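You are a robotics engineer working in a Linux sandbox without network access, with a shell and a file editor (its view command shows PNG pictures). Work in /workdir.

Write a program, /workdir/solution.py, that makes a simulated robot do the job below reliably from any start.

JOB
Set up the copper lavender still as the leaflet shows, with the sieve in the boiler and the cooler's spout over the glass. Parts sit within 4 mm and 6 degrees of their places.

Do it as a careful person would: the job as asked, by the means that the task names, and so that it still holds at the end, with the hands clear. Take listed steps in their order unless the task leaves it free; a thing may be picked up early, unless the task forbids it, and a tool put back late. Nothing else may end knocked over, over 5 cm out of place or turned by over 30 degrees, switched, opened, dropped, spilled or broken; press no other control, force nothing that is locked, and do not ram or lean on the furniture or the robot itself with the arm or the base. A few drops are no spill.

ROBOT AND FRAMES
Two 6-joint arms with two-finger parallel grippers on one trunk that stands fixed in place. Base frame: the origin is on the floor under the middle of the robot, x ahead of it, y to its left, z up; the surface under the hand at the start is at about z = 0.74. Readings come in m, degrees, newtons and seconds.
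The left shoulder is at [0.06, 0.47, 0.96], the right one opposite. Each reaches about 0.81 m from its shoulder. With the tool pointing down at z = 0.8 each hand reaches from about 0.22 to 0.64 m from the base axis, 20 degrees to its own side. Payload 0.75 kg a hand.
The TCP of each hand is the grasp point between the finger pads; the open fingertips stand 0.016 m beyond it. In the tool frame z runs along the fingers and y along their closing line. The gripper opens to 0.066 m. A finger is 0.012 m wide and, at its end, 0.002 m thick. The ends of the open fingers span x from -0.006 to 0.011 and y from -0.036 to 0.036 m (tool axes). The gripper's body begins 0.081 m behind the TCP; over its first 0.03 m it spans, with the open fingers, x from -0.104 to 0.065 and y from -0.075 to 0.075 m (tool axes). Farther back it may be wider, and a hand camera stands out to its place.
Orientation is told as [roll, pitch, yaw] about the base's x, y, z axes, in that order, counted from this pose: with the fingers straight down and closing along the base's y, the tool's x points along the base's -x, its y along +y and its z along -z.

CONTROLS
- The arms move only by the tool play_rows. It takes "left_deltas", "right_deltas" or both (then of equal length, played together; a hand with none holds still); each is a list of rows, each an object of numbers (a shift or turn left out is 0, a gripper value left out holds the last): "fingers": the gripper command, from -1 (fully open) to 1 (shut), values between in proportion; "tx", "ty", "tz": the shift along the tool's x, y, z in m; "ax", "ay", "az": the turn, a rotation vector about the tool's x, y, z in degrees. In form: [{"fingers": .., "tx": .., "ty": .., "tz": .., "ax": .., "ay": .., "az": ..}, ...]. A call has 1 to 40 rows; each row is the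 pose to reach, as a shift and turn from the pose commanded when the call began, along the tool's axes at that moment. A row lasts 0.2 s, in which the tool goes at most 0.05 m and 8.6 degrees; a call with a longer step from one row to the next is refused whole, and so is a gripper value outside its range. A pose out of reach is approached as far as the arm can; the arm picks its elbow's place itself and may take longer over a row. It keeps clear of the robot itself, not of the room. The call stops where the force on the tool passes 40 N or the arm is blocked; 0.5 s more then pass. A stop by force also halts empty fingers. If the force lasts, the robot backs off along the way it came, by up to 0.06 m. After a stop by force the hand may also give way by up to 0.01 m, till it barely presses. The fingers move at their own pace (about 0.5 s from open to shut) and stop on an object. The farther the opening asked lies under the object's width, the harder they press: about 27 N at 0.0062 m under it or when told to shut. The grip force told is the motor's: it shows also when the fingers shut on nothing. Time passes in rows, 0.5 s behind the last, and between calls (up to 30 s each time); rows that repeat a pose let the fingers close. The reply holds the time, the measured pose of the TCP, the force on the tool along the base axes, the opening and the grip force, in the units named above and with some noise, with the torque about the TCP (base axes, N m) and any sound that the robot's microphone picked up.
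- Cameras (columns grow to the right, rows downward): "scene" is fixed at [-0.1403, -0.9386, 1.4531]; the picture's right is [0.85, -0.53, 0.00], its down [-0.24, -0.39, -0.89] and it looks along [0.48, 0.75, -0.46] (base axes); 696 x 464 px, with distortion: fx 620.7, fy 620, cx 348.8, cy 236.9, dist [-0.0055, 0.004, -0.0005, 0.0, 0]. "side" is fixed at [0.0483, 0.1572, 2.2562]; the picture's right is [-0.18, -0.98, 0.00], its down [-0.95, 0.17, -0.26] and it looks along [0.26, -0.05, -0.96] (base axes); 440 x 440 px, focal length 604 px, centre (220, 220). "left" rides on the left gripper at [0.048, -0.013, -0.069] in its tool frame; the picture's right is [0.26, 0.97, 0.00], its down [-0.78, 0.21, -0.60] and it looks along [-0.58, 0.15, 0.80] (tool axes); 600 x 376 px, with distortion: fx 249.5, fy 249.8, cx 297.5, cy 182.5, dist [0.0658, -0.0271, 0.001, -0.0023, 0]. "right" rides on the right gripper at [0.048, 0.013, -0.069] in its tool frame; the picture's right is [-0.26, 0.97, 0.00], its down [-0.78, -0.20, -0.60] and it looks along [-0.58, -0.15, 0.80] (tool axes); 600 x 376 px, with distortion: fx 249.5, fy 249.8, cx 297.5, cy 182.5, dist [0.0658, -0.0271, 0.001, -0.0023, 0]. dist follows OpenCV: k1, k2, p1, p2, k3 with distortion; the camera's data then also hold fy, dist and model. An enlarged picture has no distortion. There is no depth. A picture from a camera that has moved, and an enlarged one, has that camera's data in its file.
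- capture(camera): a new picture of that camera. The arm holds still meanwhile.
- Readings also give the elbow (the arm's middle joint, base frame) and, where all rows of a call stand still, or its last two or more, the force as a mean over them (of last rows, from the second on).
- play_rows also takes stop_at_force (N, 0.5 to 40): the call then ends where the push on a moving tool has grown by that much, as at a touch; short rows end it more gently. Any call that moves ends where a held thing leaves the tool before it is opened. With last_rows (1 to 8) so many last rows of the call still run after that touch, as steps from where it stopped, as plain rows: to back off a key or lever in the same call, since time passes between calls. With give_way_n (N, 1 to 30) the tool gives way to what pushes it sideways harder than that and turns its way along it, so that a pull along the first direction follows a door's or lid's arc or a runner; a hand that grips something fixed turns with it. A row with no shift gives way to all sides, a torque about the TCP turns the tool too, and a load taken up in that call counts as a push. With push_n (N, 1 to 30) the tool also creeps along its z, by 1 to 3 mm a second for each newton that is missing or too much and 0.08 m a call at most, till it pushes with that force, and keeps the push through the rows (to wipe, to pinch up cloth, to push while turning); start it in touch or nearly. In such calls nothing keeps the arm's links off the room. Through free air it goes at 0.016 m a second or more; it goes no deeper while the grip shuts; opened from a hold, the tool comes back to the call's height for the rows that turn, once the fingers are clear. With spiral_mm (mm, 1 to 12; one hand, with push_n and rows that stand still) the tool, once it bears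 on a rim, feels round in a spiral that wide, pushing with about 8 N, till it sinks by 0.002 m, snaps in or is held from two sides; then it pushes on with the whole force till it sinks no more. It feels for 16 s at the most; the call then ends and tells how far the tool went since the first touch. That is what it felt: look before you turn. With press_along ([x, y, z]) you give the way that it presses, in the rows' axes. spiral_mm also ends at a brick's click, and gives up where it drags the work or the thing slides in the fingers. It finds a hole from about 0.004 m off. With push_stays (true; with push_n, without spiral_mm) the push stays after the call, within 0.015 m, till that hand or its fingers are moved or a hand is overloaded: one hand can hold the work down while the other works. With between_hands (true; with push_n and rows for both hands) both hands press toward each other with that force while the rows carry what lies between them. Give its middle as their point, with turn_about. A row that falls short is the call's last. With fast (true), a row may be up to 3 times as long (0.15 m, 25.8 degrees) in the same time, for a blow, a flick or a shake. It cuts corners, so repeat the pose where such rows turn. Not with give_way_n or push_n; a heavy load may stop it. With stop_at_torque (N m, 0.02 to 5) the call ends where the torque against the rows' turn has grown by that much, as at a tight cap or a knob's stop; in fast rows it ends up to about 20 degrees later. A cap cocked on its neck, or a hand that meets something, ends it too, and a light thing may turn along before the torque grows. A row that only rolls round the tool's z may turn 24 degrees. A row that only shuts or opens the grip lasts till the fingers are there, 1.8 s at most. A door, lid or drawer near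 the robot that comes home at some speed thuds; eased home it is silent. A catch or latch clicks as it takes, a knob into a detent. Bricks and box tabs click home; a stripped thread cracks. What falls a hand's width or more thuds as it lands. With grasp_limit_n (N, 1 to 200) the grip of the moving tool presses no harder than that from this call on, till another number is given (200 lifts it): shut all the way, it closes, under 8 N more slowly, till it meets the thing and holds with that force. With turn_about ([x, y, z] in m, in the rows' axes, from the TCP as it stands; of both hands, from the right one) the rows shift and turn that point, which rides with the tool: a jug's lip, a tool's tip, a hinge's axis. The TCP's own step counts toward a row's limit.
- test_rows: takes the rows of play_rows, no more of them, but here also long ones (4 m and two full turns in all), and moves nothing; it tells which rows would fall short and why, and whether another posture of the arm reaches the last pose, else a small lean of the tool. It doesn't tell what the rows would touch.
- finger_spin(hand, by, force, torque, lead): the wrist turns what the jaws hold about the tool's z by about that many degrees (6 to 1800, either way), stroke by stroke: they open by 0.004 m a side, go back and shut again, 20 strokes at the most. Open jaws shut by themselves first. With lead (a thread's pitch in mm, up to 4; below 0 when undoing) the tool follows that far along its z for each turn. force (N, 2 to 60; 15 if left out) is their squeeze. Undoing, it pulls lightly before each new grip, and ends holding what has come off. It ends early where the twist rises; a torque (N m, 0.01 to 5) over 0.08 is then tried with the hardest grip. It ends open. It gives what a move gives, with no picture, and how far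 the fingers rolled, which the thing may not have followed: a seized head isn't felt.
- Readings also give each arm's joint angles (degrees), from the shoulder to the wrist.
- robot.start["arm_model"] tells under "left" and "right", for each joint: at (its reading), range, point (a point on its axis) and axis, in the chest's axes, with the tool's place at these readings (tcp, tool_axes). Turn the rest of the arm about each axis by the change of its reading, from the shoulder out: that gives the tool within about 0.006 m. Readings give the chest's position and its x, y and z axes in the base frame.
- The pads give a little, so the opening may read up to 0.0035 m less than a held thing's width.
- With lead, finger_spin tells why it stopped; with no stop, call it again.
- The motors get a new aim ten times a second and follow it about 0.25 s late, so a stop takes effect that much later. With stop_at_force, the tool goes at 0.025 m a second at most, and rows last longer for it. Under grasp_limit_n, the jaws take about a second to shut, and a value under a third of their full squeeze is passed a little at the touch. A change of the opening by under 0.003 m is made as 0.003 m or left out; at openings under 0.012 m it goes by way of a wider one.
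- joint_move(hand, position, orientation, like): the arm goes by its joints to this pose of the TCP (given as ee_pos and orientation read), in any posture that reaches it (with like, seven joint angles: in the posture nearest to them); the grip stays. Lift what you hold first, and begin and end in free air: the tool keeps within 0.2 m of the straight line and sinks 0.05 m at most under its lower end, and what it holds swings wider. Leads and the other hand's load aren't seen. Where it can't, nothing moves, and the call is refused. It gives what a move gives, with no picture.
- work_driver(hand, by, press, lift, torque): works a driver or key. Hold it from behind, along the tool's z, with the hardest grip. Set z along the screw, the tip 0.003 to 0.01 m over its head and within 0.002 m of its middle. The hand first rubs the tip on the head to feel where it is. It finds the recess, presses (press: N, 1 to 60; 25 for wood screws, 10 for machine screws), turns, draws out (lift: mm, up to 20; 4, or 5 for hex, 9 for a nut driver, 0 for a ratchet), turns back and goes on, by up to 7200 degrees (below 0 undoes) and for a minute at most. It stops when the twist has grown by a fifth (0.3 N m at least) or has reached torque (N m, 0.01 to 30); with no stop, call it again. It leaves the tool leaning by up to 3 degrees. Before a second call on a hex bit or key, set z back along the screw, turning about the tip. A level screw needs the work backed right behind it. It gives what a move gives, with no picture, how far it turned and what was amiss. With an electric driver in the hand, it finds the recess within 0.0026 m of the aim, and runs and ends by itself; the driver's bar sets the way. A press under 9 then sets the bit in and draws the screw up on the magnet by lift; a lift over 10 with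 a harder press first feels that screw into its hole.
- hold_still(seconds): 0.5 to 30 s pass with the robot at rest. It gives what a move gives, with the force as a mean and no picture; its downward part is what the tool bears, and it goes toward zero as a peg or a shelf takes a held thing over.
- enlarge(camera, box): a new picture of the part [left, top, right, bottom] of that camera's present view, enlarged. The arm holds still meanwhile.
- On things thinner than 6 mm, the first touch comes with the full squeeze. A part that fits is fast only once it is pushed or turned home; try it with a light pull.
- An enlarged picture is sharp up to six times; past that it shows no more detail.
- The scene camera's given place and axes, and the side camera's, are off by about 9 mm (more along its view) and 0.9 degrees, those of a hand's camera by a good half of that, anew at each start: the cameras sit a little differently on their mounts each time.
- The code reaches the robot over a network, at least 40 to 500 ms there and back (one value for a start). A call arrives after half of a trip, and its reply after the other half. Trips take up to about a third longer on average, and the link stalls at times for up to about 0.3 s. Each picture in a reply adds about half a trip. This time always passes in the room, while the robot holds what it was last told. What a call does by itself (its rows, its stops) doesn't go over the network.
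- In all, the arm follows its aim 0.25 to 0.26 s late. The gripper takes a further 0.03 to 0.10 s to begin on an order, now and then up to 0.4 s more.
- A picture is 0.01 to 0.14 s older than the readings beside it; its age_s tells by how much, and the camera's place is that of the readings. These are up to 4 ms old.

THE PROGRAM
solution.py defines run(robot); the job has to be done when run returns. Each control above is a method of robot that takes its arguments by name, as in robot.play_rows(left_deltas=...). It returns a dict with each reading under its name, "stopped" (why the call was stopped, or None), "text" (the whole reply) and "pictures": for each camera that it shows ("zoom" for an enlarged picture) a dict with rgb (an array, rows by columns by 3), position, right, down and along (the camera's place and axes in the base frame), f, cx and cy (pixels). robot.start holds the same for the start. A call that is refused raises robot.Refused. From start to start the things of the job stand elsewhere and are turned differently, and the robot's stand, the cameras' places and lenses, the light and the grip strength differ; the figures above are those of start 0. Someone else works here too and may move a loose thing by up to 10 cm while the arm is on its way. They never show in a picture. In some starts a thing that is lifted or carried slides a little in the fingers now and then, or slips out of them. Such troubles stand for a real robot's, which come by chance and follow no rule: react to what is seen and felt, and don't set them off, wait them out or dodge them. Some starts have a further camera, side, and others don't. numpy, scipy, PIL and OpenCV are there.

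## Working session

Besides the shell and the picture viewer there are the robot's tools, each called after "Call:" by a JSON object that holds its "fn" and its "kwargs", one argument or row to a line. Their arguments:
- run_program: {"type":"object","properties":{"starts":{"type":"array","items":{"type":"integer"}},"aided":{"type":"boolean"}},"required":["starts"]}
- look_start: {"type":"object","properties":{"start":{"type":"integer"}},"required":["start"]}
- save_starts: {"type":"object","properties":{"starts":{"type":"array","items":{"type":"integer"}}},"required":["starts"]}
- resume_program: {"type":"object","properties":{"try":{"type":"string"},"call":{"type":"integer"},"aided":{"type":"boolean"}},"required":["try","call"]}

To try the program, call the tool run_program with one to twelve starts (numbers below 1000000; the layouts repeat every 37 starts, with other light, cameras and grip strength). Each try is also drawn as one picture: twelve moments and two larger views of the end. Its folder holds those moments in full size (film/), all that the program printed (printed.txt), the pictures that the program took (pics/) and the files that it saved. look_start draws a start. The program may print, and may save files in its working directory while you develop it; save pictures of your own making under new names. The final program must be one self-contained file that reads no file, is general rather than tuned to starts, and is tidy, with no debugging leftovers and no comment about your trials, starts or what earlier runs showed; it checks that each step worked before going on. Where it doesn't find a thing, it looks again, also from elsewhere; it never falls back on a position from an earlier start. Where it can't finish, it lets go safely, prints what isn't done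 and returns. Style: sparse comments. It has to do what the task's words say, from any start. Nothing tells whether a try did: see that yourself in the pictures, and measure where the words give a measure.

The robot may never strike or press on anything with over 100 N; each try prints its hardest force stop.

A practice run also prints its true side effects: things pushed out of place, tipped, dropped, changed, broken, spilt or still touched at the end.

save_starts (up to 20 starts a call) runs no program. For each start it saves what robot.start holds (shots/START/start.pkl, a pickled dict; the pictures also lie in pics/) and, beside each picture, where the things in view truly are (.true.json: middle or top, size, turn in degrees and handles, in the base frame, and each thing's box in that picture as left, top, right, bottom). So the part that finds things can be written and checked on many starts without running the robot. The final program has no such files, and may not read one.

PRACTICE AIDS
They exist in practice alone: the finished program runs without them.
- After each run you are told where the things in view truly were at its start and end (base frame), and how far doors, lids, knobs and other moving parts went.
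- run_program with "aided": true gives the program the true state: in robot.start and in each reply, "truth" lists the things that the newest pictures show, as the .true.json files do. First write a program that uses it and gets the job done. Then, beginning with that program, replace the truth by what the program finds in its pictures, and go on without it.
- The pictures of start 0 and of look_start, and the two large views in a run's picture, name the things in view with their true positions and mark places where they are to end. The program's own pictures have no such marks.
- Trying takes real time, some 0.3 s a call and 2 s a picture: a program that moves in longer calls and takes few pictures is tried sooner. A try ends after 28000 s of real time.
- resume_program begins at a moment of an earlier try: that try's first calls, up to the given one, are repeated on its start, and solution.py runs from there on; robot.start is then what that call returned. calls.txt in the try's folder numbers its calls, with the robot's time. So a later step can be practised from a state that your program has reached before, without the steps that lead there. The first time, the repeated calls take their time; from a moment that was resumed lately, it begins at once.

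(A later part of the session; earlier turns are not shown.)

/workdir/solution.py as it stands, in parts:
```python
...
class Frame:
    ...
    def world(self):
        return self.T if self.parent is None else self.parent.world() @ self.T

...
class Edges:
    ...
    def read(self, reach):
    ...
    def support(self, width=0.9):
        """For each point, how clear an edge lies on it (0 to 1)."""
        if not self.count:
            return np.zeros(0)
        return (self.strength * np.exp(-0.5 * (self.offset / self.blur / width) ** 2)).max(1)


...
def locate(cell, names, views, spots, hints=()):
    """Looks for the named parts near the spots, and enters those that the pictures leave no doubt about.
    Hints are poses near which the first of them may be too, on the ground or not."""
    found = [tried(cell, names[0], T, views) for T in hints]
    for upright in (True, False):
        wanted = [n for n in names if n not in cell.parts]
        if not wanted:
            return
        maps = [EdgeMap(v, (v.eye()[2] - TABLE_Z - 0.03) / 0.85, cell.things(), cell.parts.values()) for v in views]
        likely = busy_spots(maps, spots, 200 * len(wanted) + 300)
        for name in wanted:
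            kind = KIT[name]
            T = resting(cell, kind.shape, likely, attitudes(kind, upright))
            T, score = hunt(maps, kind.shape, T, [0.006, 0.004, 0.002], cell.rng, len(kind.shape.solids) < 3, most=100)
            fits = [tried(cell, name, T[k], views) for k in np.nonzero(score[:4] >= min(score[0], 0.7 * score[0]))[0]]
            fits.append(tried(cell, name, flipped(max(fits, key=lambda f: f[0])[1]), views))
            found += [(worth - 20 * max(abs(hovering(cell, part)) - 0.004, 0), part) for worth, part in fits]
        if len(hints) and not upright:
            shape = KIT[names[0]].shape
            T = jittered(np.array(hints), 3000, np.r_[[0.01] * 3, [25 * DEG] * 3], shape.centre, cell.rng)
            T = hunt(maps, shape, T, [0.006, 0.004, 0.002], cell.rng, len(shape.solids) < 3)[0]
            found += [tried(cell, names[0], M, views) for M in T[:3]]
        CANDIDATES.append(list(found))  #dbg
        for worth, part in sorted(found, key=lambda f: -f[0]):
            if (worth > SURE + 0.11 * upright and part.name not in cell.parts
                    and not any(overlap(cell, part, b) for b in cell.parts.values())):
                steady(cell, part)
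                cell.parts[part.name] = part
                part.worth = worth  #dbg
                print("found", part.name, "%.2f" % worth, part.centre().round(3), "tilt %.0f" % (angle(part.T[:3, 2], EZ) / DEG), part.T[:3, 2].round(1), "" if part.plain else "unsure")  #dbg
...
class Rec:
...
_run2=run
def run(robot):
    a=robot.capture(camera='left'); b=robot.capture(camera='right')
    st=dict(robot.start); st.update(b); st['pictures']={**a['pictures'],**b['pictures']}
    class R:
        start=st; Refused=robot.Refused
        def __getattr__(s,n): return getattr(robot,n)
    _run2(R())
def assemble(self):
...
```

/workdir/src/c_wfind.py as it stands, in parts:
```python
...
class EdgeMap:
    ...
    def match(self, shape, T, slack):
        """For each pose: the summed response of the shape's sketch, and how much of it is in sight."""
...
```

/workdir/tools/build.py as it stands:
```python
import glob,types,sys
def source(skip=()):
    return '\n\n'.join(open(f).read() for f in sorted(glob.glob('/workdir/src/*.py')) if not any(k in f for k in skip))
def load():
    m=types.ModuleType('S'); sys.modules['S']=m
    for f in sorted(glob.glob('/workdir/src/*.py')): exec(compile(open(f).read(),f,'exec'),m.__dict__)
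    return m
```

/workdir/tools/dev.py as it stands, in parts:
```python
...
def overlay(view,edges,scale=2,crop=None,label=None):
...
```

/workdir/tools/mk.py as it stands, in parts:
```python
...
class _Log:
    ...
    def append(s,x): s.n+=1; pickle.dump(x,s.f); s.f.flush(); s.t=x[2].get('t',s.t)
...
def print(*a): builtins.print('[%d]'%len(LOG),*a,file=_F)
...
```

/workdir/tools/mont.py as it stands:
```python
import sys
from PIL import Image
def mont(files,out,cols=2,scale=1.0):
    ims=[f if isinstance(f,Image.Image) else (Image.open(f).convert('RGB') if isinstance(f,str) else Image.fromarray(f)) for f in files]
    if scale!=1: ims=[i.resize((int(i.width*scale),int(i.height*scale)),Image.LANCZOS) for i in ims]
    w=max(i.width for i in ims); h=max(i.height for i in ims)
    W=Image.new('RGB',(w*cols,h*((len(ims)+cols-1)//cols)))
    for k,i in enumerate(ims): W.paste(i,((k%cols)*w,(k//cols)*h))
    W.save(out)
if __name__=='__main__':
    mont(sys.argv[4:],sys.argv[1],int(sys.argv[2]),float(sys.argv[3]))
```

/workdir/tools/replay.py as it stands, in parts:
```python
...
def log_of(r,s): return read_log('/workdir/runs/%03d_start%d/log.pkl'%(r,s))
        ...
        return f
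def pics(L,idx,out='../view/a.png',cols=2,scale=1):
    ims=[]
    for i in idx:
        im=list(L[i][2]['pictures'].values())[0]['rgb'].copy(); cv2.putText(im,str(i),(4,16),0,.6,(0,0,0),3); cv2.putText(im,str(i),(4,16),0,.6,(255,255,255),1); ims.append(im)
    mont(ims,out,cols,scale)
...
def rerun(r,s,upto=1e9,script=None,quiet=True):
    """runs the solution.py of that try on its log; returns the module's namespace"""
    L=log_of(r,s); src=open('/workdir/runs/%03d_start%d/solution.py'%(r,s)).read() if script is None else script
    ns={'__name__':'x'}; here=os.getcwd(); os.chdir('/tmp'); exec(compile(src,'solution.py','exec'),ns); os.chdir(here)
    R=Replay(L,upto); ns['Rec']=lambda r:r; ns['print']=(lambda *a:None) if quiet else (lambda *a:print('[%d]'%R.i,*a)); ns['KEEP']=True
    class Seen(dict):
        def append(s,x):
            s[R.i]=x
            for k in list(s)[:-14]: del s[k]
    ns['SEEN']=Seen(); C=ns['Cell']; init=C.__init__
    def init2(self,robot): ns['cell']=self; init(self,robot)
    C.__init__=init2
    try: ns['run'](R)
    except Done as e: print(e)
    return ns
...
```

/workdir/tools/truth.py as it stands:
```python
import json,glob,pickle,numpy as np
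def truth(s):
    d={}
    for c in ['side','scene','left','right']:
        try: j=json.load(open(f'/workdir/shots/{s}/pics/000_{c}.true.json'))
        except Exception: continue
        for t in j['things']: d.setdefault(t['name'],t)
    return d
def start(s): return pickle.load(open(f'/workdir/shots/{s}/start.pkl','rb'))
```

```bash
cd /workdir; cat runs/02[0-8]_start*/dbg.txt runs/01[7-9]_start*/dbg.txt 2>/dev/null | python -c "
import sys,re,collections,numpy as np
D=collections.defaultdict(list)
for l in sys.stdin:
    m=re.match(r'\[(\d+)\] found (.*) (\d\.\d\d) .*tilt (\d+)',l)
    if m: D[m[2],int(m[1])>60,int(m[4])>12].append(float(m[3]))
for k in sorted(D): print(k,len(D[k]),np.percentile(D[k],[0,5,25,50]).round(2))
"; ls runs | wc -l; du -sh runs; df -h /workdir | tail -1; ls tools
```

```text
('boiler', False, False) 73 [0.42 0.48 0.53 0.55]
('boiler', False, True) 9 [0.38 0.4  0.49 0.55]
('boiler', True, False) 93 [0.43 0.53 0.58 0.6 ]
('boiler', True, True) 6 [0.48 0.48 0.5  0.53]
('boiler 0.49 [0.652 0.321', False, True) 1 [0.78 0.78 0.78 0.78]
('boiler 0.52 [0.367', True, True) 1 [0.34 0.34 0.34 0.34]
('boiler 0.53 [0.635 0.341', True, True) 1 [0.78 0.78 0.78 0.78]
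('boiler 0.53 [0.645', False, False) 2 [0.29 0.29 0.29 0.29]
('boiler 0.53 [0.66 ', False, False) 1 [0.12 0.12 0.12 0.12]
('boiler 0.53 [0.676', False, False) 1 [0.24 0.24 0.24 0.24]
('boiler 0.56 [0.626 0.345', True, True) 1 [0.78 0.78 0.78 0.78]
('boiler 0.56 [0.676', True, False) 1 [0.24 0.24 0.24 0.24]
('boiler 0.58 [0.615 0.347', False, True) 1 [0.78 0.78 0.78 0.78]
('boiler 0.58 [0.636', False, False) 1 [0.32 0.32 0.32 0.32]
('boiler 0.59 [0.602', True, False) 1 [0.16 0.16 0.16 0.16]
('boiler 0.60 [0.663 0.38 ', True, True) 1 [0.78 0.78 0.78 0.78]
('boiler 0.60 [0.669 0.374', True, True) 1 [0.78 0.78 0.78 0.78]
('boiler 0.62 [0.615 0.347', True, True) 1 [0.78 0.78 0.78 0.78]
('boiler 0.62 [0.653', True, False) 1 [0.28 0.28 0.28 0.28]
('boiler 0.62 [0.659', True, False) 1 [0.12 0.12 0.12 0.12]
('boiler 0.63 [0.67 ', True, False) 1 [0.31 0.31 0.31 0.31]
('boiler 0.63 [0.67  0.345', True, True) 1 [0.78 0.78 0.78 0.78]
('collecting glass', False, False) 65 [0.37 0.44 0.48 0.52]
('collecting glass', False, True) 14 [0.34 0.4  0.48 0.5 ]
('collecting glass', True, False) 75 [0.39 0.41 0.52 0.58]
('collecting glass', True, True) 71 [0.33 0.36 0.44 0.48]
('collecting glass 0.41 [0.339', False, True) 1 [0.09 0.09 0.09 0.09]
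('collecting glass 0.43 [', True, True) 2 [0.35 0.35 0.35 0.35]
('collecting glass 0.44 [', False, False) 2 [0.35 0.35 0.35 0.35]
('collecting glass 0.44 [', True, True) 2 [0.34 0.34 0.34 0.34]
('collecting glass 0.45 [', False, False) 1 [0.35 0.35 0.35 0.35]
('collecting glass 0.45 [', True, True) 2 [0.44 0.44 0.44 0.44]
('collecting glass 0.46 [', True, False) 2 [0.36 0.36 0.36 0.36]
('collecting glass 0.49 [', True, True) 3 [0.34 0.35 0.39 0.44]
('collecting glass 0.50 [', False, False) 1 [0.42 0.42 0.42 0.42]
('collecting glass 0.51 [0.366', True, False) 1 [0.03 0.03 0.03 0.03]
('collecting glass 0.52 [', False, False) 1 [0.43 0.43 0.43 0.43]
('collecting glass 0.53 [', False, False) 2 [0.37 0.38 0.4  0.42]
('collecting glass 0.56 [', True, False) 1 [0.42 0.42 0.42 0.42]
('collecting glass 0.56 [ 0.349 -0.491 ', False, True) 1 [0.76 0.76 0.76 0.76]
('collecting glass 0.56 [0.368', True, False) 1 [0.03 0.03 0.03 0.03]
('collecting glass 0.57 [', True, False) 2 [0.35 0.35 0.35 0.35]
('collecting glass 0.59 [', False, True) 1 [0.45 0.45 0.45 0.45]
('collecting glass 0.59 [', True, False) 1 [0.42 0.42 0.42 0.42]
('collecting glass 0.60 [', True, False) 2 [0.41 0.41 0.41 0.42]
('collecting glass 0.67 [', True, False) 1 [0.47 0.47 0.47 0.47]
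('column', False, False) 78 [0.38 0.43 0.47 0.5 ]
('column', False, True) 4 [0.37 0.37 0.37 0.4 ]
('column', True, False) 92 [0.4  0.48 0.53 0.56]
('column', True, True) 7 [0.34 0.35 0.38 0.4 ]
('column 0.36 [', True, False) 1 [0.38 0.38 0.38 0.38]
('column 0.42 [0.605', False, False) 1 [0.16 0.16 0.16 0.16]
('column 0.43 [0.584', False, False) 1 [0.17 0.17 0.17 0.17]
('column 0.44 [0.606', True, False) 1 [0.16 0.16 0.16 0.16]
('column 0.45 [0.614', False, False) 1 [0.22 0.22 0.22 0.22]
('column 0.46 [0.64 ', False, False) 1 [0.23 0.23 0.23 0.23]
('column 0.47 [0.386 0.319', True, True) 1 [0.77 0.77 0.77 0.77]
('column 0.49 [0.61 ', False, False) 1 [0.16 0.16 0.16 0.16]
('column 0.49 [0.638', False, False) 1 [0.18 0.18 0.18 0.18]
('column 0.54 [0.571', False, False) 1 [0.22 0.22 0.22 0.22]
('column 0.57 [0.432 0.376', False, True) 1 [0.77 0.77 0.77 0.77]
('cooler', False, False) 77 [0.45 0.47 0.53 0.56]
('cooler', False, True) 4 [0.5  0.51 0.54 0.55]
('cooler', True, False) 218 [0.41 0.53 0.6  0.63]
('cooler', True, True) 11 [0.45 0.46 0.54 0.55]
('cooler 0.48 [', True, False) 1 [0.61 0.61 0.61 0.61]
('cooler 0.52 [', False, False) 1 [0.65 0.65 0.65 0.65]
('cooler 0.52 [ 0.601 -0.303 ', True, True) 2 [0.78 0.78 0.78 0.78]
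('cooler 0.55 [', False, False) 2 [0.65 0.65 0.65 0.66]
('cooler 0.56 [', False, False) 1 [0.65 0.65 0.65 0.65]
('cooler 0.56 [', True, True) 4 [0.62 0.62 0.62 0.62]
('cooler 0.57 [', False, False) 1 [0.66 0.66 0.66 0.66]
('cooler 0.57 [', True, False) 1 [0.34 0.34 0.34 0.34]
('cooler 0.58 [', False, False) 1 [0.59 0.59 0.59 0.59]
('cooler 0.60 [', False, False) 1 [0.59 0.59 0.59 0.59]
('cooler 0.60 [', True, False) 2 [0.59 0.59 0.61 0.62]
('cooler 0.61 [', True, False) 2 [0.52 0.53 0.55 0.58]
('cooler 0.62 [', True, False) 1 [0.58 0.58 0.58 0.58]
('cooler 0.63 [', False, False) 1 [0.69 0.69 0.69 0.69]
('cooler 0.64 [', True, False) 3 [0.56 0.56 0.56 0.56]
('cooler 0.65 [', True, False) 4 [0.59 0.59 0.59 0.62]
('cooler 0.66 [', True, False) 1 [0.57 0.57 0.57 0.57]
('cooler 0.69 [', True, False) 3 [0.57 0.57 0.57 0.57]
('cooler 0.70 [', True, False) 1 [0.56 0.56 0.56 0.56]
('cooling coil', False, False) 62 [0.36 0.38 0.42 0.44]
('cooling coil', False, True) 14 [0.33 0.34 0.4  0.42]
('cooling coil', True, False) 83 [0.36 0.38 0.42 0.45]
('cooling coil', True, True) 29 [0.34 0.34 0.37 0.4 ]
('cooling coil 0.33 [ 0.556 -0.416 ', True, True) 1 [0.76 0.76 0.76 0.76]
('cooling coil 0.36 [', False, False) 1 [0.53 0.53 0.53 0.53]
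('cooling coil 0.37 [', True, True) 2 [0.51 0.51 0.52 0.53]
('cooling coil 0.37 [ 0.397 -0.474 ', False, True) 1 [0.76 0.76 0.76 0.76]
('cooling coil 0.41 [', True, False) 1 [0.54 0.54 0.54 0.54]
('cooling coil 0.41 [ 0.568 -0.414 ', False, True) 1 [0.76 0.76 0.76 0.76]
('cooling coil 0.44 [', False, False) 1 [0.57 0.57 0.57 0.57]
('cooling coil 0.46 [', False, False) 1 [0.55 0.55 0.55 0.55]
('cooling coil 0.47 [', False, False) 2 [0.55 0.55 0.55 0.56]
('cooling coil 0.47 [', True, False) 3 [0.55 0.55 0.55 0.55]
('cooling coil 0.47 [', True, True) 1 [0.42 0.42 0.42 0.42]
('cooling coil 0.48 [', False, False) 1 [0.56 0.56 0.56 0.56]
('cooling coil 0.49 [', False, False) 1 [0.55 0.55 0.55 0.55]
('cooling coil 0.49 [', True, False) 1 [0.55 0.55 0.55 0.55]
('cooling coil 0.51 [', False, False) 1 [0.56 0.56 0.56 0.56]
('cooling coil 0.51 [', True, False) 2 [0.56 0.56 0.56 0.56]
('onion head', False, False) 56 [0.38 0.4  0.45 0.5 ]
('onion head', False, True) 16 [0.36 0.38 0.44 0.47]
('onion head', True, False) 73 [0.37 0.41 0.5  0.54]
('onion head', True, True) 18 [0.46 0.47 0.5  0.52]
('onion head 0.38 [0.449', False, True) 1 [0.33 0.33 0.33 0.33]
('onion head 0.39 [0.525 0.264', False, False) 1 [0.78 0.78 0.78 0.78]
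('onion head 0.40 [0.522', False, False) 1 [0.26 0.26 0.26 0.26]
('onion head 0.42 [0.44 ', False, True) 1 [0.22 0.22 0.22 0.22]
('onion head 0.44 [0.538', False, False) 1 [0.43 0.43 0.43 0.43]
('onion head 0.44 [0.574', True, False) 1 [0.26 0.26 0.26 0.26]
('onion head 0.46 [0.525 0.261', False, False) 1 [0.78 0.78 0.78 0.78]
('onion head 0.46 [0.542', False, False) 1 [0.25 0.25 0.25 0.25]
('onion head 0.48 [0.429', False, True) 1 [0.34 0.34 0.34 0.34]
('onion head 0.48 [0.528', False, False) 1 [0.26 0.26 0.26 0.26]
('onion head 0.49 [0.451', True, True) 1 [0.33 0.33 0.33 0.33]
('onion head 0.49 [0.515', False, False) 1 [0.15 0.15 0.15 0.15]
('onion head 0.51 [0.432', True, True) 1 [0.34 0.34 0.34 0.34]
('onion head 0.51 [0.543', False, False) 1 [0.25 0.25 0.25 0.25]
('onion head 0.52 [0.517', False, False) 1 [0.15 0.15 0.15 0.15]
('onion head 0.52 [0.542', True, False) 1 [0.25 0.25 0.25 0.25]
('onion head 0.53 [0.524', True, False) 1 [0.26 0.26 0.26 0.26]
('onion head 0.54 [0.515', True, False) 1 [0.15 0.15 0.15 0.15]
('onion head 0.55 [0.497 0.321', False, True) 1 [0.76 0.76 0.76 0.76]
('onion head 0.56 [0.537', True, False) 1 [0.43 0.43 0.43 0.43]
('onion head 0.56 [0.573', False, False) 1 [0.26 0.26 0.26 0.26]
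('onion head 0.57 [0.532', True, False) 1 [0.21 0.21 0.21 0.21]
('onion head 0.57 [0.544', True, False) 1 [0.25 0.25 0.25 0.25]
('onion head 0.57 [0.595', True, False) 1 [0.22 0.22 0.22 0.22]
('onion head 0.58 [0.356', False, True) 1 [0.42 0.42 0.42 0.42]
('onion head 0.58 [0.5  ', True, True) 1 [0.31 0.31 0.31 0.31]
('onion head 0.64 [0.595', True, False) 1 [0.22 0.22 0.22 0.22]
('sieve', False, False) 66 [0.36 0.42 0.51 0.54]
('sieve', False, True) 9 [0.43 0.43 0.44 0.46]
('sieve', True, False) 78 [0.36 0.39 0.43 0.52]
('sieve', True, True) 19 [0.35 0.37 0.41 0.46]
('sieve 0.34 [ 0.361 -0.033 ', False, True) 1 [0.76 0.76 0.76 0.76]
('sieve 0.36 [0.323', True, True) 1 [0.04 0.04 0.04 0.04]
('sieve 0.37 [0.456', False, False) 1 [0.19 0.19 0.19 0.19]
('sieve 0.45 [0.332', True, False) 1 [0.23 0.23 0.23 0.23]
('sieve 0.45 [0.37 ', False, True) 1 [0.07 0.07 0.07 0.07]
('sieve 0.46 [ 0.367 -0.022 ', False, True) 1 [0.76 0.76 0.76 0.76]
('sieve 0.47 [0.414', True, False) 1 [0.18 0.18 0.18 0.18]
('sieve 0.50 [0.414', False, False) 1 [0.01 0.01 0.01 0.01]
('sieve 0.51 [', False, False) 1 [0.41 0.41 0.41 0.41]
('sieve 0.51 [0.404', False, False) 1 [0.26 0.26 0.26 0.26]
('sieve 0.51 [0.593', True, False) 1 [0.04 0.04 0.04 0.04]
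('sieve 0.52 [0.414', False, False) 1 [0.18 0.18 0.18 0.18]
('sieve 0.53 [0.432', True, False) 1 [0.19 0.19 0.19 0.19]
('sieve 0.53 [0.449', False, False) 1 [0.16 0.16 0.16 0.16]
('sieve 0.54 [', False, False) 1 [0.49 0.49 0.49 0.49]
('sieve 0.56 [0.362', False, False) 1 [0.23 0.23 0.23 0.23]
('sieve 0.56 [0.371', True, True) 1 [0.07 0.07 0.07 0.07]
('sieve 0.56 [0.413', True, False) 1 [0.01 0.01 0.01 0.01]
('sieve 0.56 [0.43 ', True, False) 1 [0.27 0.27 0.27 0.27]
('sieve 0.58 [0.431', True, False) 1 [0.19 0.19 0.19 0.19]
('sieve 0.64 [', True, False) 1 [0.41 0.41 0.41 0.41]
('spirit burner', False, False) 112 [0.33 0.43 0.5  0.53]
('spirit burner', False, True) 37 [0.43 0.44 0.47 0.53]
('spirit burner', True, False) 41 [0.41 0.43 0.51 0.55]
('spirit burner', True, True) 28 [0.42 0.43 0.52 0.56]
('spirit burner 0.35 [', False, False) 1 [0.36 0.36 0.36 0.36]
('spirit burner 0.37 [0.345', False, False) 2 [0.01 0.01 0.01 0.01]
('spirit burner 0.40 [0.333', False, True) 1 [0.08 0.08 0.08 0.08]
('spirit burner 0.41 [', False, True) 1 [0.37 0.37 0.37 0.37]
('spirit burner 0.46 [0.379', False, True) 1 [0.13 0.13 0.13 0.13]
('spirit burner 0.48 [', False, False) 1 [0.36 0.36 0.36 0.36]
('spirit burner 0.49 [0.342', True, True) 1 [0.09 0.09 0.09 0.09]
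('spirit burner 0.50 [0.385', False, True) 1 [0.11 0.11 0.11 0.11]
('spirit burner 0.50 [0.41 ', False, False) 1 [0.12 0.12 0.12 0.12]
('spirit burner 0.50 [0.41 ', True, False) 1 [0.16 0.16 0.16 0.16]
('spirit burner 0.50 [0.499', True, False) 1 [0.13 0.13 0.13 0.13]
('spirit burner 0.51 [', False, False) 1 [0.36 0.36 0.36 0.36]
('spirit burner 0.51 [0.423', False, False) 1 [0.03 0.03 0.03 0.03]
('spirit burner 0.52 [0.377', False, True) 1 [0.13 0.13 0.13 0.13]
('spirit burner 0.53 [0.411', False, False) 1 [0.26 0.26 0.26 0.26]
('spirit burner 0.56 [0.385', False, True) 1 [0.11 0.11 0.11 0.11]
('spirit burner 0.57 [', False, False) 1 [0.36 0.36 0.36 0.36]
('spirit burner 0.58 [', False, False) 1 [0.45 0.45 0.45 0.45]
('spirit burner 0.63 [0.447', False, False) 1 [0.02 0.02 0.02 0.02]
('spirit burner 0.64 [0.412', False, False) 1 [0.26 0.26 0.26 0.26]
('swan neck', True, False) 84 [0.59 0.62 0.65 0.67]
('swan neck', True, True) 23 [0.35 0.36 0.4  0.43]
('swan neck 0.35 [', True, True) 1 [0.63 0.63 0.63 0.63]
('swan neck 0.37 [', True, True) 1 [0.57 0.57 0.57 0.57]
('swan neck 0.38 [', True, True) 1 [0.77 0.77 0.77 0.77]
('swan neck 0.39 [', True, True) 1 [0.57 0.57 0.57 0.57]
('swan neck 0.39 [ 0.783 -0.323 ', True, True) 1 [0.76 0.76 0.76 0.76]
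('swan neck 0.48 [', True, True) 2 [0.63 0.64 0.67 0.71]
('swan neck 0.49 [', True, True) 2 [0.56 0.56 0.56 0.56]
('swan neck 0.64 [', True, False) 1 [0.61 0.61 0.61 0.61]
('swan neck 0.65 [', True, False) 2 [0.58 0.58 0.59 0.6 ]
('swan neck 0.67 [', True, False) 1 [0.59 0.59 0.59 0.59]
('swan neck 0.68 [', True, False) 1 [0.61 0.61 0.61 0.61]
('swan neck 0.69 [', True, False) 1 [0.63 0.63 0.63 0.63]
('thermometer', False, False) 76 [0.37 0.42 0.46 0.5 ]
('thermometer', False, True) 5 [0.37 0.38 0.4  0.41]
('thermometer', True, False) 75 [0.37 0.4  0.46 0.5 ]
('thermometer', True, True) 20 [0.37 0.42 0.45 0.47]
('thermometer 0.42 [', False, False) 1 [0.42 0.42 0.42 0.42]
('thermometer 0.44 [0.452', True, False) 1 [0.07 0.07 0.07 0.07]
('thermometer 0.45 [', False, False) 1 [0.47 0.47 0.47 0.47]
('thermometer 0.45 [', True, False) 1 [0.36 0.36 0.36 0.36]
('thermometer 0.47 [', False, True) 1 [0.36 0.36 0.36 0.36]
('thermometer 0.48 [', False, False) 1 [0.47 0.47 0.47 0.47]
('thermometer 0.48 [', True, False) 1 [0.47 0.47 0.47 0.47]
('thermometer 0.49 [', False, False) 1 [0.43 0.43 0.43 0.43]
('thermometer 0.50 [', True, False) 1 [0.47 0.47 0.47 0.47]
('thermometer 0.51 [', False, False) 1 [0.36 0.36 0.36 0.36]
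('thermometer 0.51 [', True, False) 1 [0.41 0.41 0.41 0.41]
('thermometer 0.51 [0.435', True, False) 1 [0.22 0.22 0.22 0.22]
('thermometer 0.51 [0.451', False, False) 1 [0.07 0.07 0.07 0.07]
('thermometer 0.53 [', True, False) 1 [0.45 0.45 0.45 0.45]
174
12G	runs
/dev/vda        252G   14G   68G  17% /
b1.py
build.py
cal1.py
cal2.py
cal3.py
dev.py
drops.py
e1.py
e10.py
e11.py
e9.py
errmodel.py
ev.sh
f1.py
f2.py
f3.py
fake.py
final.py
fing.py
g1.py
g2.py
g3.py
g4.py
g5.py
handdata.py
head0.py
hp.pkl
hp2.pkl
kin0.py
l1.py
l2.py
l3.py
l4.py
ld.py
lf.py
m1.pkl
m1.py
m2.py
mc.py
mc2.py
mc3.py
mc4.py
mk.py
mkres.py
modelfit.py
mont.py
n1.py
n2.py
n3.py
n4.py
n5.py
names.py
neckt.py
o1.py
o10.py
o2.py
o3.py
o4.py
o5.py
o6.py
o7.py
o8.py
o9.py
plant.py
r1.py
r2.py
reach.py
replay.py
s1.py
s2.py
spec0.py
spec1.py
spec2.py
spec3.py
st221.pkl
states
sub.py
surv.py
t1.py
t2.py
t3.py
truth.py
twt.py
witt.py
x1.py
x2.py
x3.py
x4.py
x5.py
x6.py
x7.py
x8.py
zooms.py
```

```bash
cd /workdir; grep -H "found swan neck" runs/0*/dbg.txt | grep -v "tilt [0-3] " | cut -c1-130 | tail -50; cat tools/dev.py | head -60
```

```text
runs/015_start3/dbg.txt:[525] found swan neck 0.34 [ 0.5   -0.576  0.745] tilt 92 [ 0.5 -0.9 -0. ] 
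runs/015_start3/dbg.txt:[531] found swan neck 0.48 [ 0.5   -0.575  0.749] tilt 92 [ 0.5 -0.9 -0. ] 
runs/015_start3/dbg.txt:[537] found swan neck 0.38 [ 0.5   -0.576  0.748] tilt 93 [ 0.5 -0.9 -0. ] 
runs/015_start3/dbg.txt:[543] found swan neck 0.44 [ 0.499 -0.575  0.749] tilt 93 [ 0.5 -0.9 -0. ] 
runs/015_start3/dbg.txt:[549] found swan neck 0.37 [ 0.501 -0.576  0.747] tilt 92 [ 0.5 -0.9 -0. ] 
runs/015_start3/dbg.txt:[555] found swan neck 0.42 [ 0.499 -0.575  0.749] tilt 93 [ 0.5 -0.9 -0.1] 
runs/015_start3/dbg.txt:[561] found swan neck 0.39 [ 0.5   -0.576  0.747] tilt 93 [ 0.5 -0.9 -0.1] 
runs/015_start3/dbg.txt:[567] found swan neck 0.42 [ 0.499 -0.575  0.749] tilt 93 [ 0.5 -0.9 -0.1] 
runs/015_start3/dbg.txt:[573] found swan neck 0.38 [ 0.501 -0.576  0.746] tilt 93 [ 0.5 -0.9 -0. ] 
runs/015_start3/dbg.txt:[579] found swan neck 0.44 [ 0.5   -0.575  0.749] tilt 93 [ 0.5 -0.9 -0. ] 
runs/017_start1/dbg.txt:[446] found swan neck 0.35 [ 0.63  -0.47   0.748] tilt 101 [ 0.2  1.  -0.2] 
runs/017_start1/dbg.txt:[452] found swan neck 0.48 [ 0.63  -0.469  0.748] tilt 93 [ 0.2  1.  -0.1] 
runs/020_start225/dbg.txt:[540] found swan neck 0.41 [ 0.617 -0.482  0.754] tilt 80 [0.1 1.  0.2] 
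runs/020_start225/dbg.txt:[546] found swan neck 0.49 [ 0.618 -0.484  0.754] tilt 82 [0.1 1.  0.1] 
runs/022_start293/dbg.txt:[509] found swan neck 0.45 [ 0.765 -0.313  0.787] tilt 138 [ 0.5 -0.4 -0.7] 
runs/022_start293/dbg.txt:[515] found swan neck 0.44 [ 0.767 -0.318  0.795] tilt 152 [ 0.5 -0.1 -0.9] 
runs/022_start293/dbg.txt:[521] found swan neck 0.35 [ 0.772 -0.317  0.776] tilt 145 [ 0.6 -0.  -0.8] 
runs/022_start293/dbg.txt:[528] found swan neck 0.38 [ 0.77  -0.327  0.8  ] tilt 158 [ 0.4 -0.1 -0.9] 
runs/022_start293/dbg.txt:[534] found swan neck 0.36 [ 0.782 -0.323  0.757] tilt 137 [ 0.7 -0.  -0.7] 
runs/022_start293/dbg.txt:[540] found swan neck 0.43 [ 0.787 -0.326  0.764] tilt 154 [ 0.4 -0.2 -0.9] 
runs/022_start293/dbg.txt:[546] found swan neck 0.41 [ 0.783 -0.325  0.759] tilt 144 [ 0.6 -0.  -0.8] 
runs/022_start293/dbg.txt:[553] found swan neck 0.46 [ 0.787 -0.334  0.767] tilt 157 [ 0.4 -0.1 -0.9] 
runs/022_start293/dbg.txt:[559] found swan neck 0.40 [ 0.793 -0.329  0.747] tilt 144 [ 0.6 -0.  -0.8] 
runs/022_start293/dbg.txt:[566] found swan neck 0.48 [ 0.79  -0.342  0.759] tilt 156 [ 0.4 -0.1 -0.9] 
runs/022_start293/dbg.txt:[572] found swan neck 0.39 [ 0.784 -0.329  0.758] tilt 142 [ 0.6 -0.  -0.8] 
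runs/022_start293/dbg.txt:[579] found swan neck 0.44 [ 0.788 -0.339  0.765] tilt 154 [ 0.4 -0.2 -0.9] 
runs/022_start293/dbg.txt:[585] found swan neck 0.40 [ 0.783 -0.322  0.758] tilt 143 [ 0.6 -0.  -0.8] 
runs/022_start293/dbg.txt:[592] found swan neck 0.44 [ 0.784 -0.325  0.771] tilt 151 [ 0.4 -0.3 -0.9] 
runs/022_start293/dbg.txt:[598] found swan neck 0.39 [ 0.783 -0.323  0.76 ] tilt 145 [ 0.6 -0.  -0.8] 
runs/023_start302/dbg.txt:[480] found swan neck 0.44 [ 0.561 -0.42   0.751] tilt 83 [0.6 0.8 0.1] 
runs/023_start302/dbg.txt:[486] found swan neck 0.49 [ 0.56  -0.418  0.753] tilt 84 [0.6 0.8 0.1] 
runs/024_start302/dbg.txt:[480] found swan neck 0.44 [ 0.561 -0.42   0.751] tilt 83 [0.6 0.8 0.1] 
runs/024_start302/dbg.txt:[486] found swan neck 0.49 [ 0.56  -0.418  0.753] tilt 84 [0.6 0.8 0.1] 
runs/025_start418/dbg.txt:[437] found swan neck 0.40 [ 0.641 -0.443  0.749] tilt 91 [ 0.1  1.  -0. ] 
runs/025_start418/dbg.txt:[444] found swan neck 0.43 [ 0.641 -0.444  0.748] tilt 93 [ 0.1  1.  -0.1] 
runs/025_start418/dbg.txt:[631] found swan neck 0.41 [ 0.641 -0.444  0.747] tilt 93 [ 0.1  1.  -0.1] 
runs/026_start418/dbg.txt:[437] found swan neck 0.40 [ 0.641 -0.443  0.749] tilt 91 [ 0.1  1.  -0. ] 
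runs/026_start418/dbg.txt:[444] found swan neck 0.43 [ 0.641 -0.444  0.748] tilt 93 [ 0.1  1.  -0.1] 
runs/026_start418/dbg.txt:[631] found swan neck 0.41 [ 0.641 -0.444  0.747] tilt 93 [ 0.1  1.  -0.1] 
runs/026_start418/dbg.txt:[689] found swan neck 0.45 [ 0.515 -0.464  0.747] tilt 93 [-0.8  0.6 -0.1] 
runs/028_start430/dbg.txt:[573] found swan neck 0.39 [ 0.57  -0.397  0.748] tilt 92 [ 0.4  0.9 -0. ] 
runs/028_start430/dbg.txt:[580] found swan neck 0.37 [ 0.57  -0.397  0.747] tilt 94 [ 0.4  0.9 -0.1] 
runs/032_start432/dbg.txt:[38] found swan neck 0.36 [ 0.628 -0.351  0.762] tilt 112 [ 0.3 -0.9 -0.4] 
runs/033_start432/dbg.txt:[44] found swan neck 0.37 [ 0.616 -0.355  0.761] tilt 115 [ 0.3 -0.9 -0.4] 
runs/033_start432/dbg.txt:[50] found swan neck 0.40 [ 0.616 -0.353  0.763] tilt 115 [ 0.3 -0.9 -0.4] 
runs/033_start432/dbg.txt:[56] found swan neck 0.35 [ 0.616 -0.355  0.761] tilt 115 [ 0.3 -0.9 -0.4] 
runs/033_start432/dbg.txt:[68] found swan neck 0.36 [ 0.616 -0.355  0.761] tilt 115 [ 0.3 -0.9 -0.4] 
runs/033_start432/dbg.txt:[80] found swan neck 0.36 [ 0.616 -0.355  0.761] tilt 115 [ 0.3 -0.9 -0.4] 
runs/033_start432/dbg.txt:[131] found swan neck 0.33 [ 0.619 -0.357  0.755] tilt 115 [ 0.3 -0.9 -0.4] 
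import sys,pickle,time,glob,os
sys.path.insert(0,'/workdir/tools')
import build; S=build.load()
from S import *
from truth import truth,start
from mont import mont
np.set_printoptions(precision=4,suppress=True,linewidth=170)
def overlay(view,edges,scale=2,crop=None,label=None):
    im=cv2.resize(view.rgb,None,fx=scale,fy=scale,interpolation=cv2.INTER_CUBIC)
    for e in edges:
        if e.view is not view or not e.count: continue
        for uv,s in zip(e.uv,e.support()):
            c=(0,255,0) if s>0.35 else ((0,255,255) if s>0.12 else (0,0,255))
            cv2.circle(im,tuple(np.round(((uv+0.5)*scale-0.5)*16).astype(int)),14,c,-1,cv2.LINE_AA,4)
    if crop is not None:
        uv=np.concatenate([e.uv for e in edges if e.view is view and e.count and (crop is True or e.body is crop)])
        c=(uv.max(0)+uv.min(0))/2*scale; h=(uv.max(0)-uv.min(0)).max()*scale*0.56+6
        im=cv2.warpAffine(im,np.array([[2*h/440,0,c[0]-h],[0,2*h/440,c[1]-h]]),(440,440),flags=cv2.INTER_LINEAR|cv2.WARP_INVERSE_MAP)
    if label: cv2.putText(im,label,(4,16),0,0.5,(0,0,0),3); cv2.putText(im,label,(4,16),0,0.5,(255,255,255),1)
    return im
def ray(view,uv):
    xy=cv2.undistortPoints(np.array([[uv]],float),np.array([[view.f[0],0,view.c[0]],[0,view.f[1],view.c[1]],[0,0,1]]),view.dist)[0,0]
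    W=view.frame.world(); return W[:3,3],unit(W[:3,:3]@np.r_[xy,1])
def on_z(view,uv,z):
    o,d=ray(view,uv); return o+d*(z-o[2])/d[2]
def tri(*pairs):
    A=np.zeros((3,3));b=np.zeros(3)
    for v,uv in pairs:
        o,d=ray(v,uv); M=np.eye(3)-np.outer(d,d); A+=M; b+=M@o
    return np.linalg.solve(A,b)
def rectify(view,T,u0,u1,v0,v1,ppm=6,grid=10):
    """plane spanned by T's x (right) and z (up), mm"""
    us=np.arange(u0,u1,1/ppm); vs=np.arange(v1,v0,-1/ppm); U,V=np.meshgrid(us,vs)
    uv=view.project(carry(T,np.stack([U,0*U,V],-1).reshape(-1,3)*MM)).reshape(U.shape+(2,)).astype(np.float32)
    im=cv2.remap(view.rgb,uv,None,cv2.INTER_CUBIC); g=im.copy()
    for u in range(int(np.ceil(u0/grid))*grid,u1,grid): x=int((u-u0)*ppm); cv2.line(g,(x,0),(x,9999),(0,0,255),1); cv2.putText(im,str(u),(x+2,12),0,.4,(0,0,255),1);cv2.putText(g,str(u),(x+2,12),0,.4,(0,0,255),1)
    for v in range(int(np.ceil(v0/grid))*grid,v1,grid): y=int((v1-v)*ppm); cv2.line(g,(0,y),(9999,y),(0,0,255),1); cv2.putText(im,str(v),(2,y-2),0,.4,(0,0,255),1);cv2.putText(g,str(v),(2,y-2),0,.4,(0,0,255),1)
    return cv2.addWeighted(im,.55,g,.45,0)
```

```bash
cd /workdir/tools; export OMP_NUM_THREADS=1 OPENBLAS_NUM_THREADS=1; cat > nk1.py <<'E'
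from replay import *
import dill if False else None
E
cat > nk1.py <<'E'
from replay import *
out=[]
def grab(r,s,upto,tag):
    L=log_of(r,s); src=open('/workdir/runs/%03d_start%d/solution.py'%(r,s)).read()
    src=src.replace("                part.worth = worth  #dbg","                part.worth = worth; HOOK(cell, part, views)")
    src+="\nGOT=[]\ndef HOOK(cell,part,views):\n    if part.name=='swan neck': GOT.append((part.worth,part.T.copy(),[(v.rgb,v.f,v.c,v.dist,v.frame.world()) for v in views],list(views),cell.things(),part))\n"
    src=src.replace("    _run2(R())","    _run2(robot)").replace("    a=robot.capture(camera='left'); b=robot.capture(camera='right')\n    st=dict(robot.start); st.update(b); st['pictures']={**a['pictures'],**b['pictures']}","    st=robot.start")
    ns=rerun(r,s,upto,src); return ns
ns=grab(33,432,60,'a')
ims=[]
for w,T,raw,views,things,part in ns['GOT'][:2]:
    part.T=T
    for v in views:
        e=ns['Edges'](v,part,things+[part],4); print(w,v.size,e.count,e.support().mean())
        ims.append(overlay(v,[e],3,crop=True))
mont([cv2.resize(i,(660,660)) for i in ims[:4]],'../view/a.png',2,1)
E
timeout 500 python nk1.py
```

```text
end
0.3660035092840801 [600 377] 267 0.3951447950969488
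0.3660035092840801 [600 377] 241 0.37168551932584803
0.39942442562143543 [600 377] 228 0.43019147940605806
0.39942442562143543 [600 377] 272 0.41034619906864844
```

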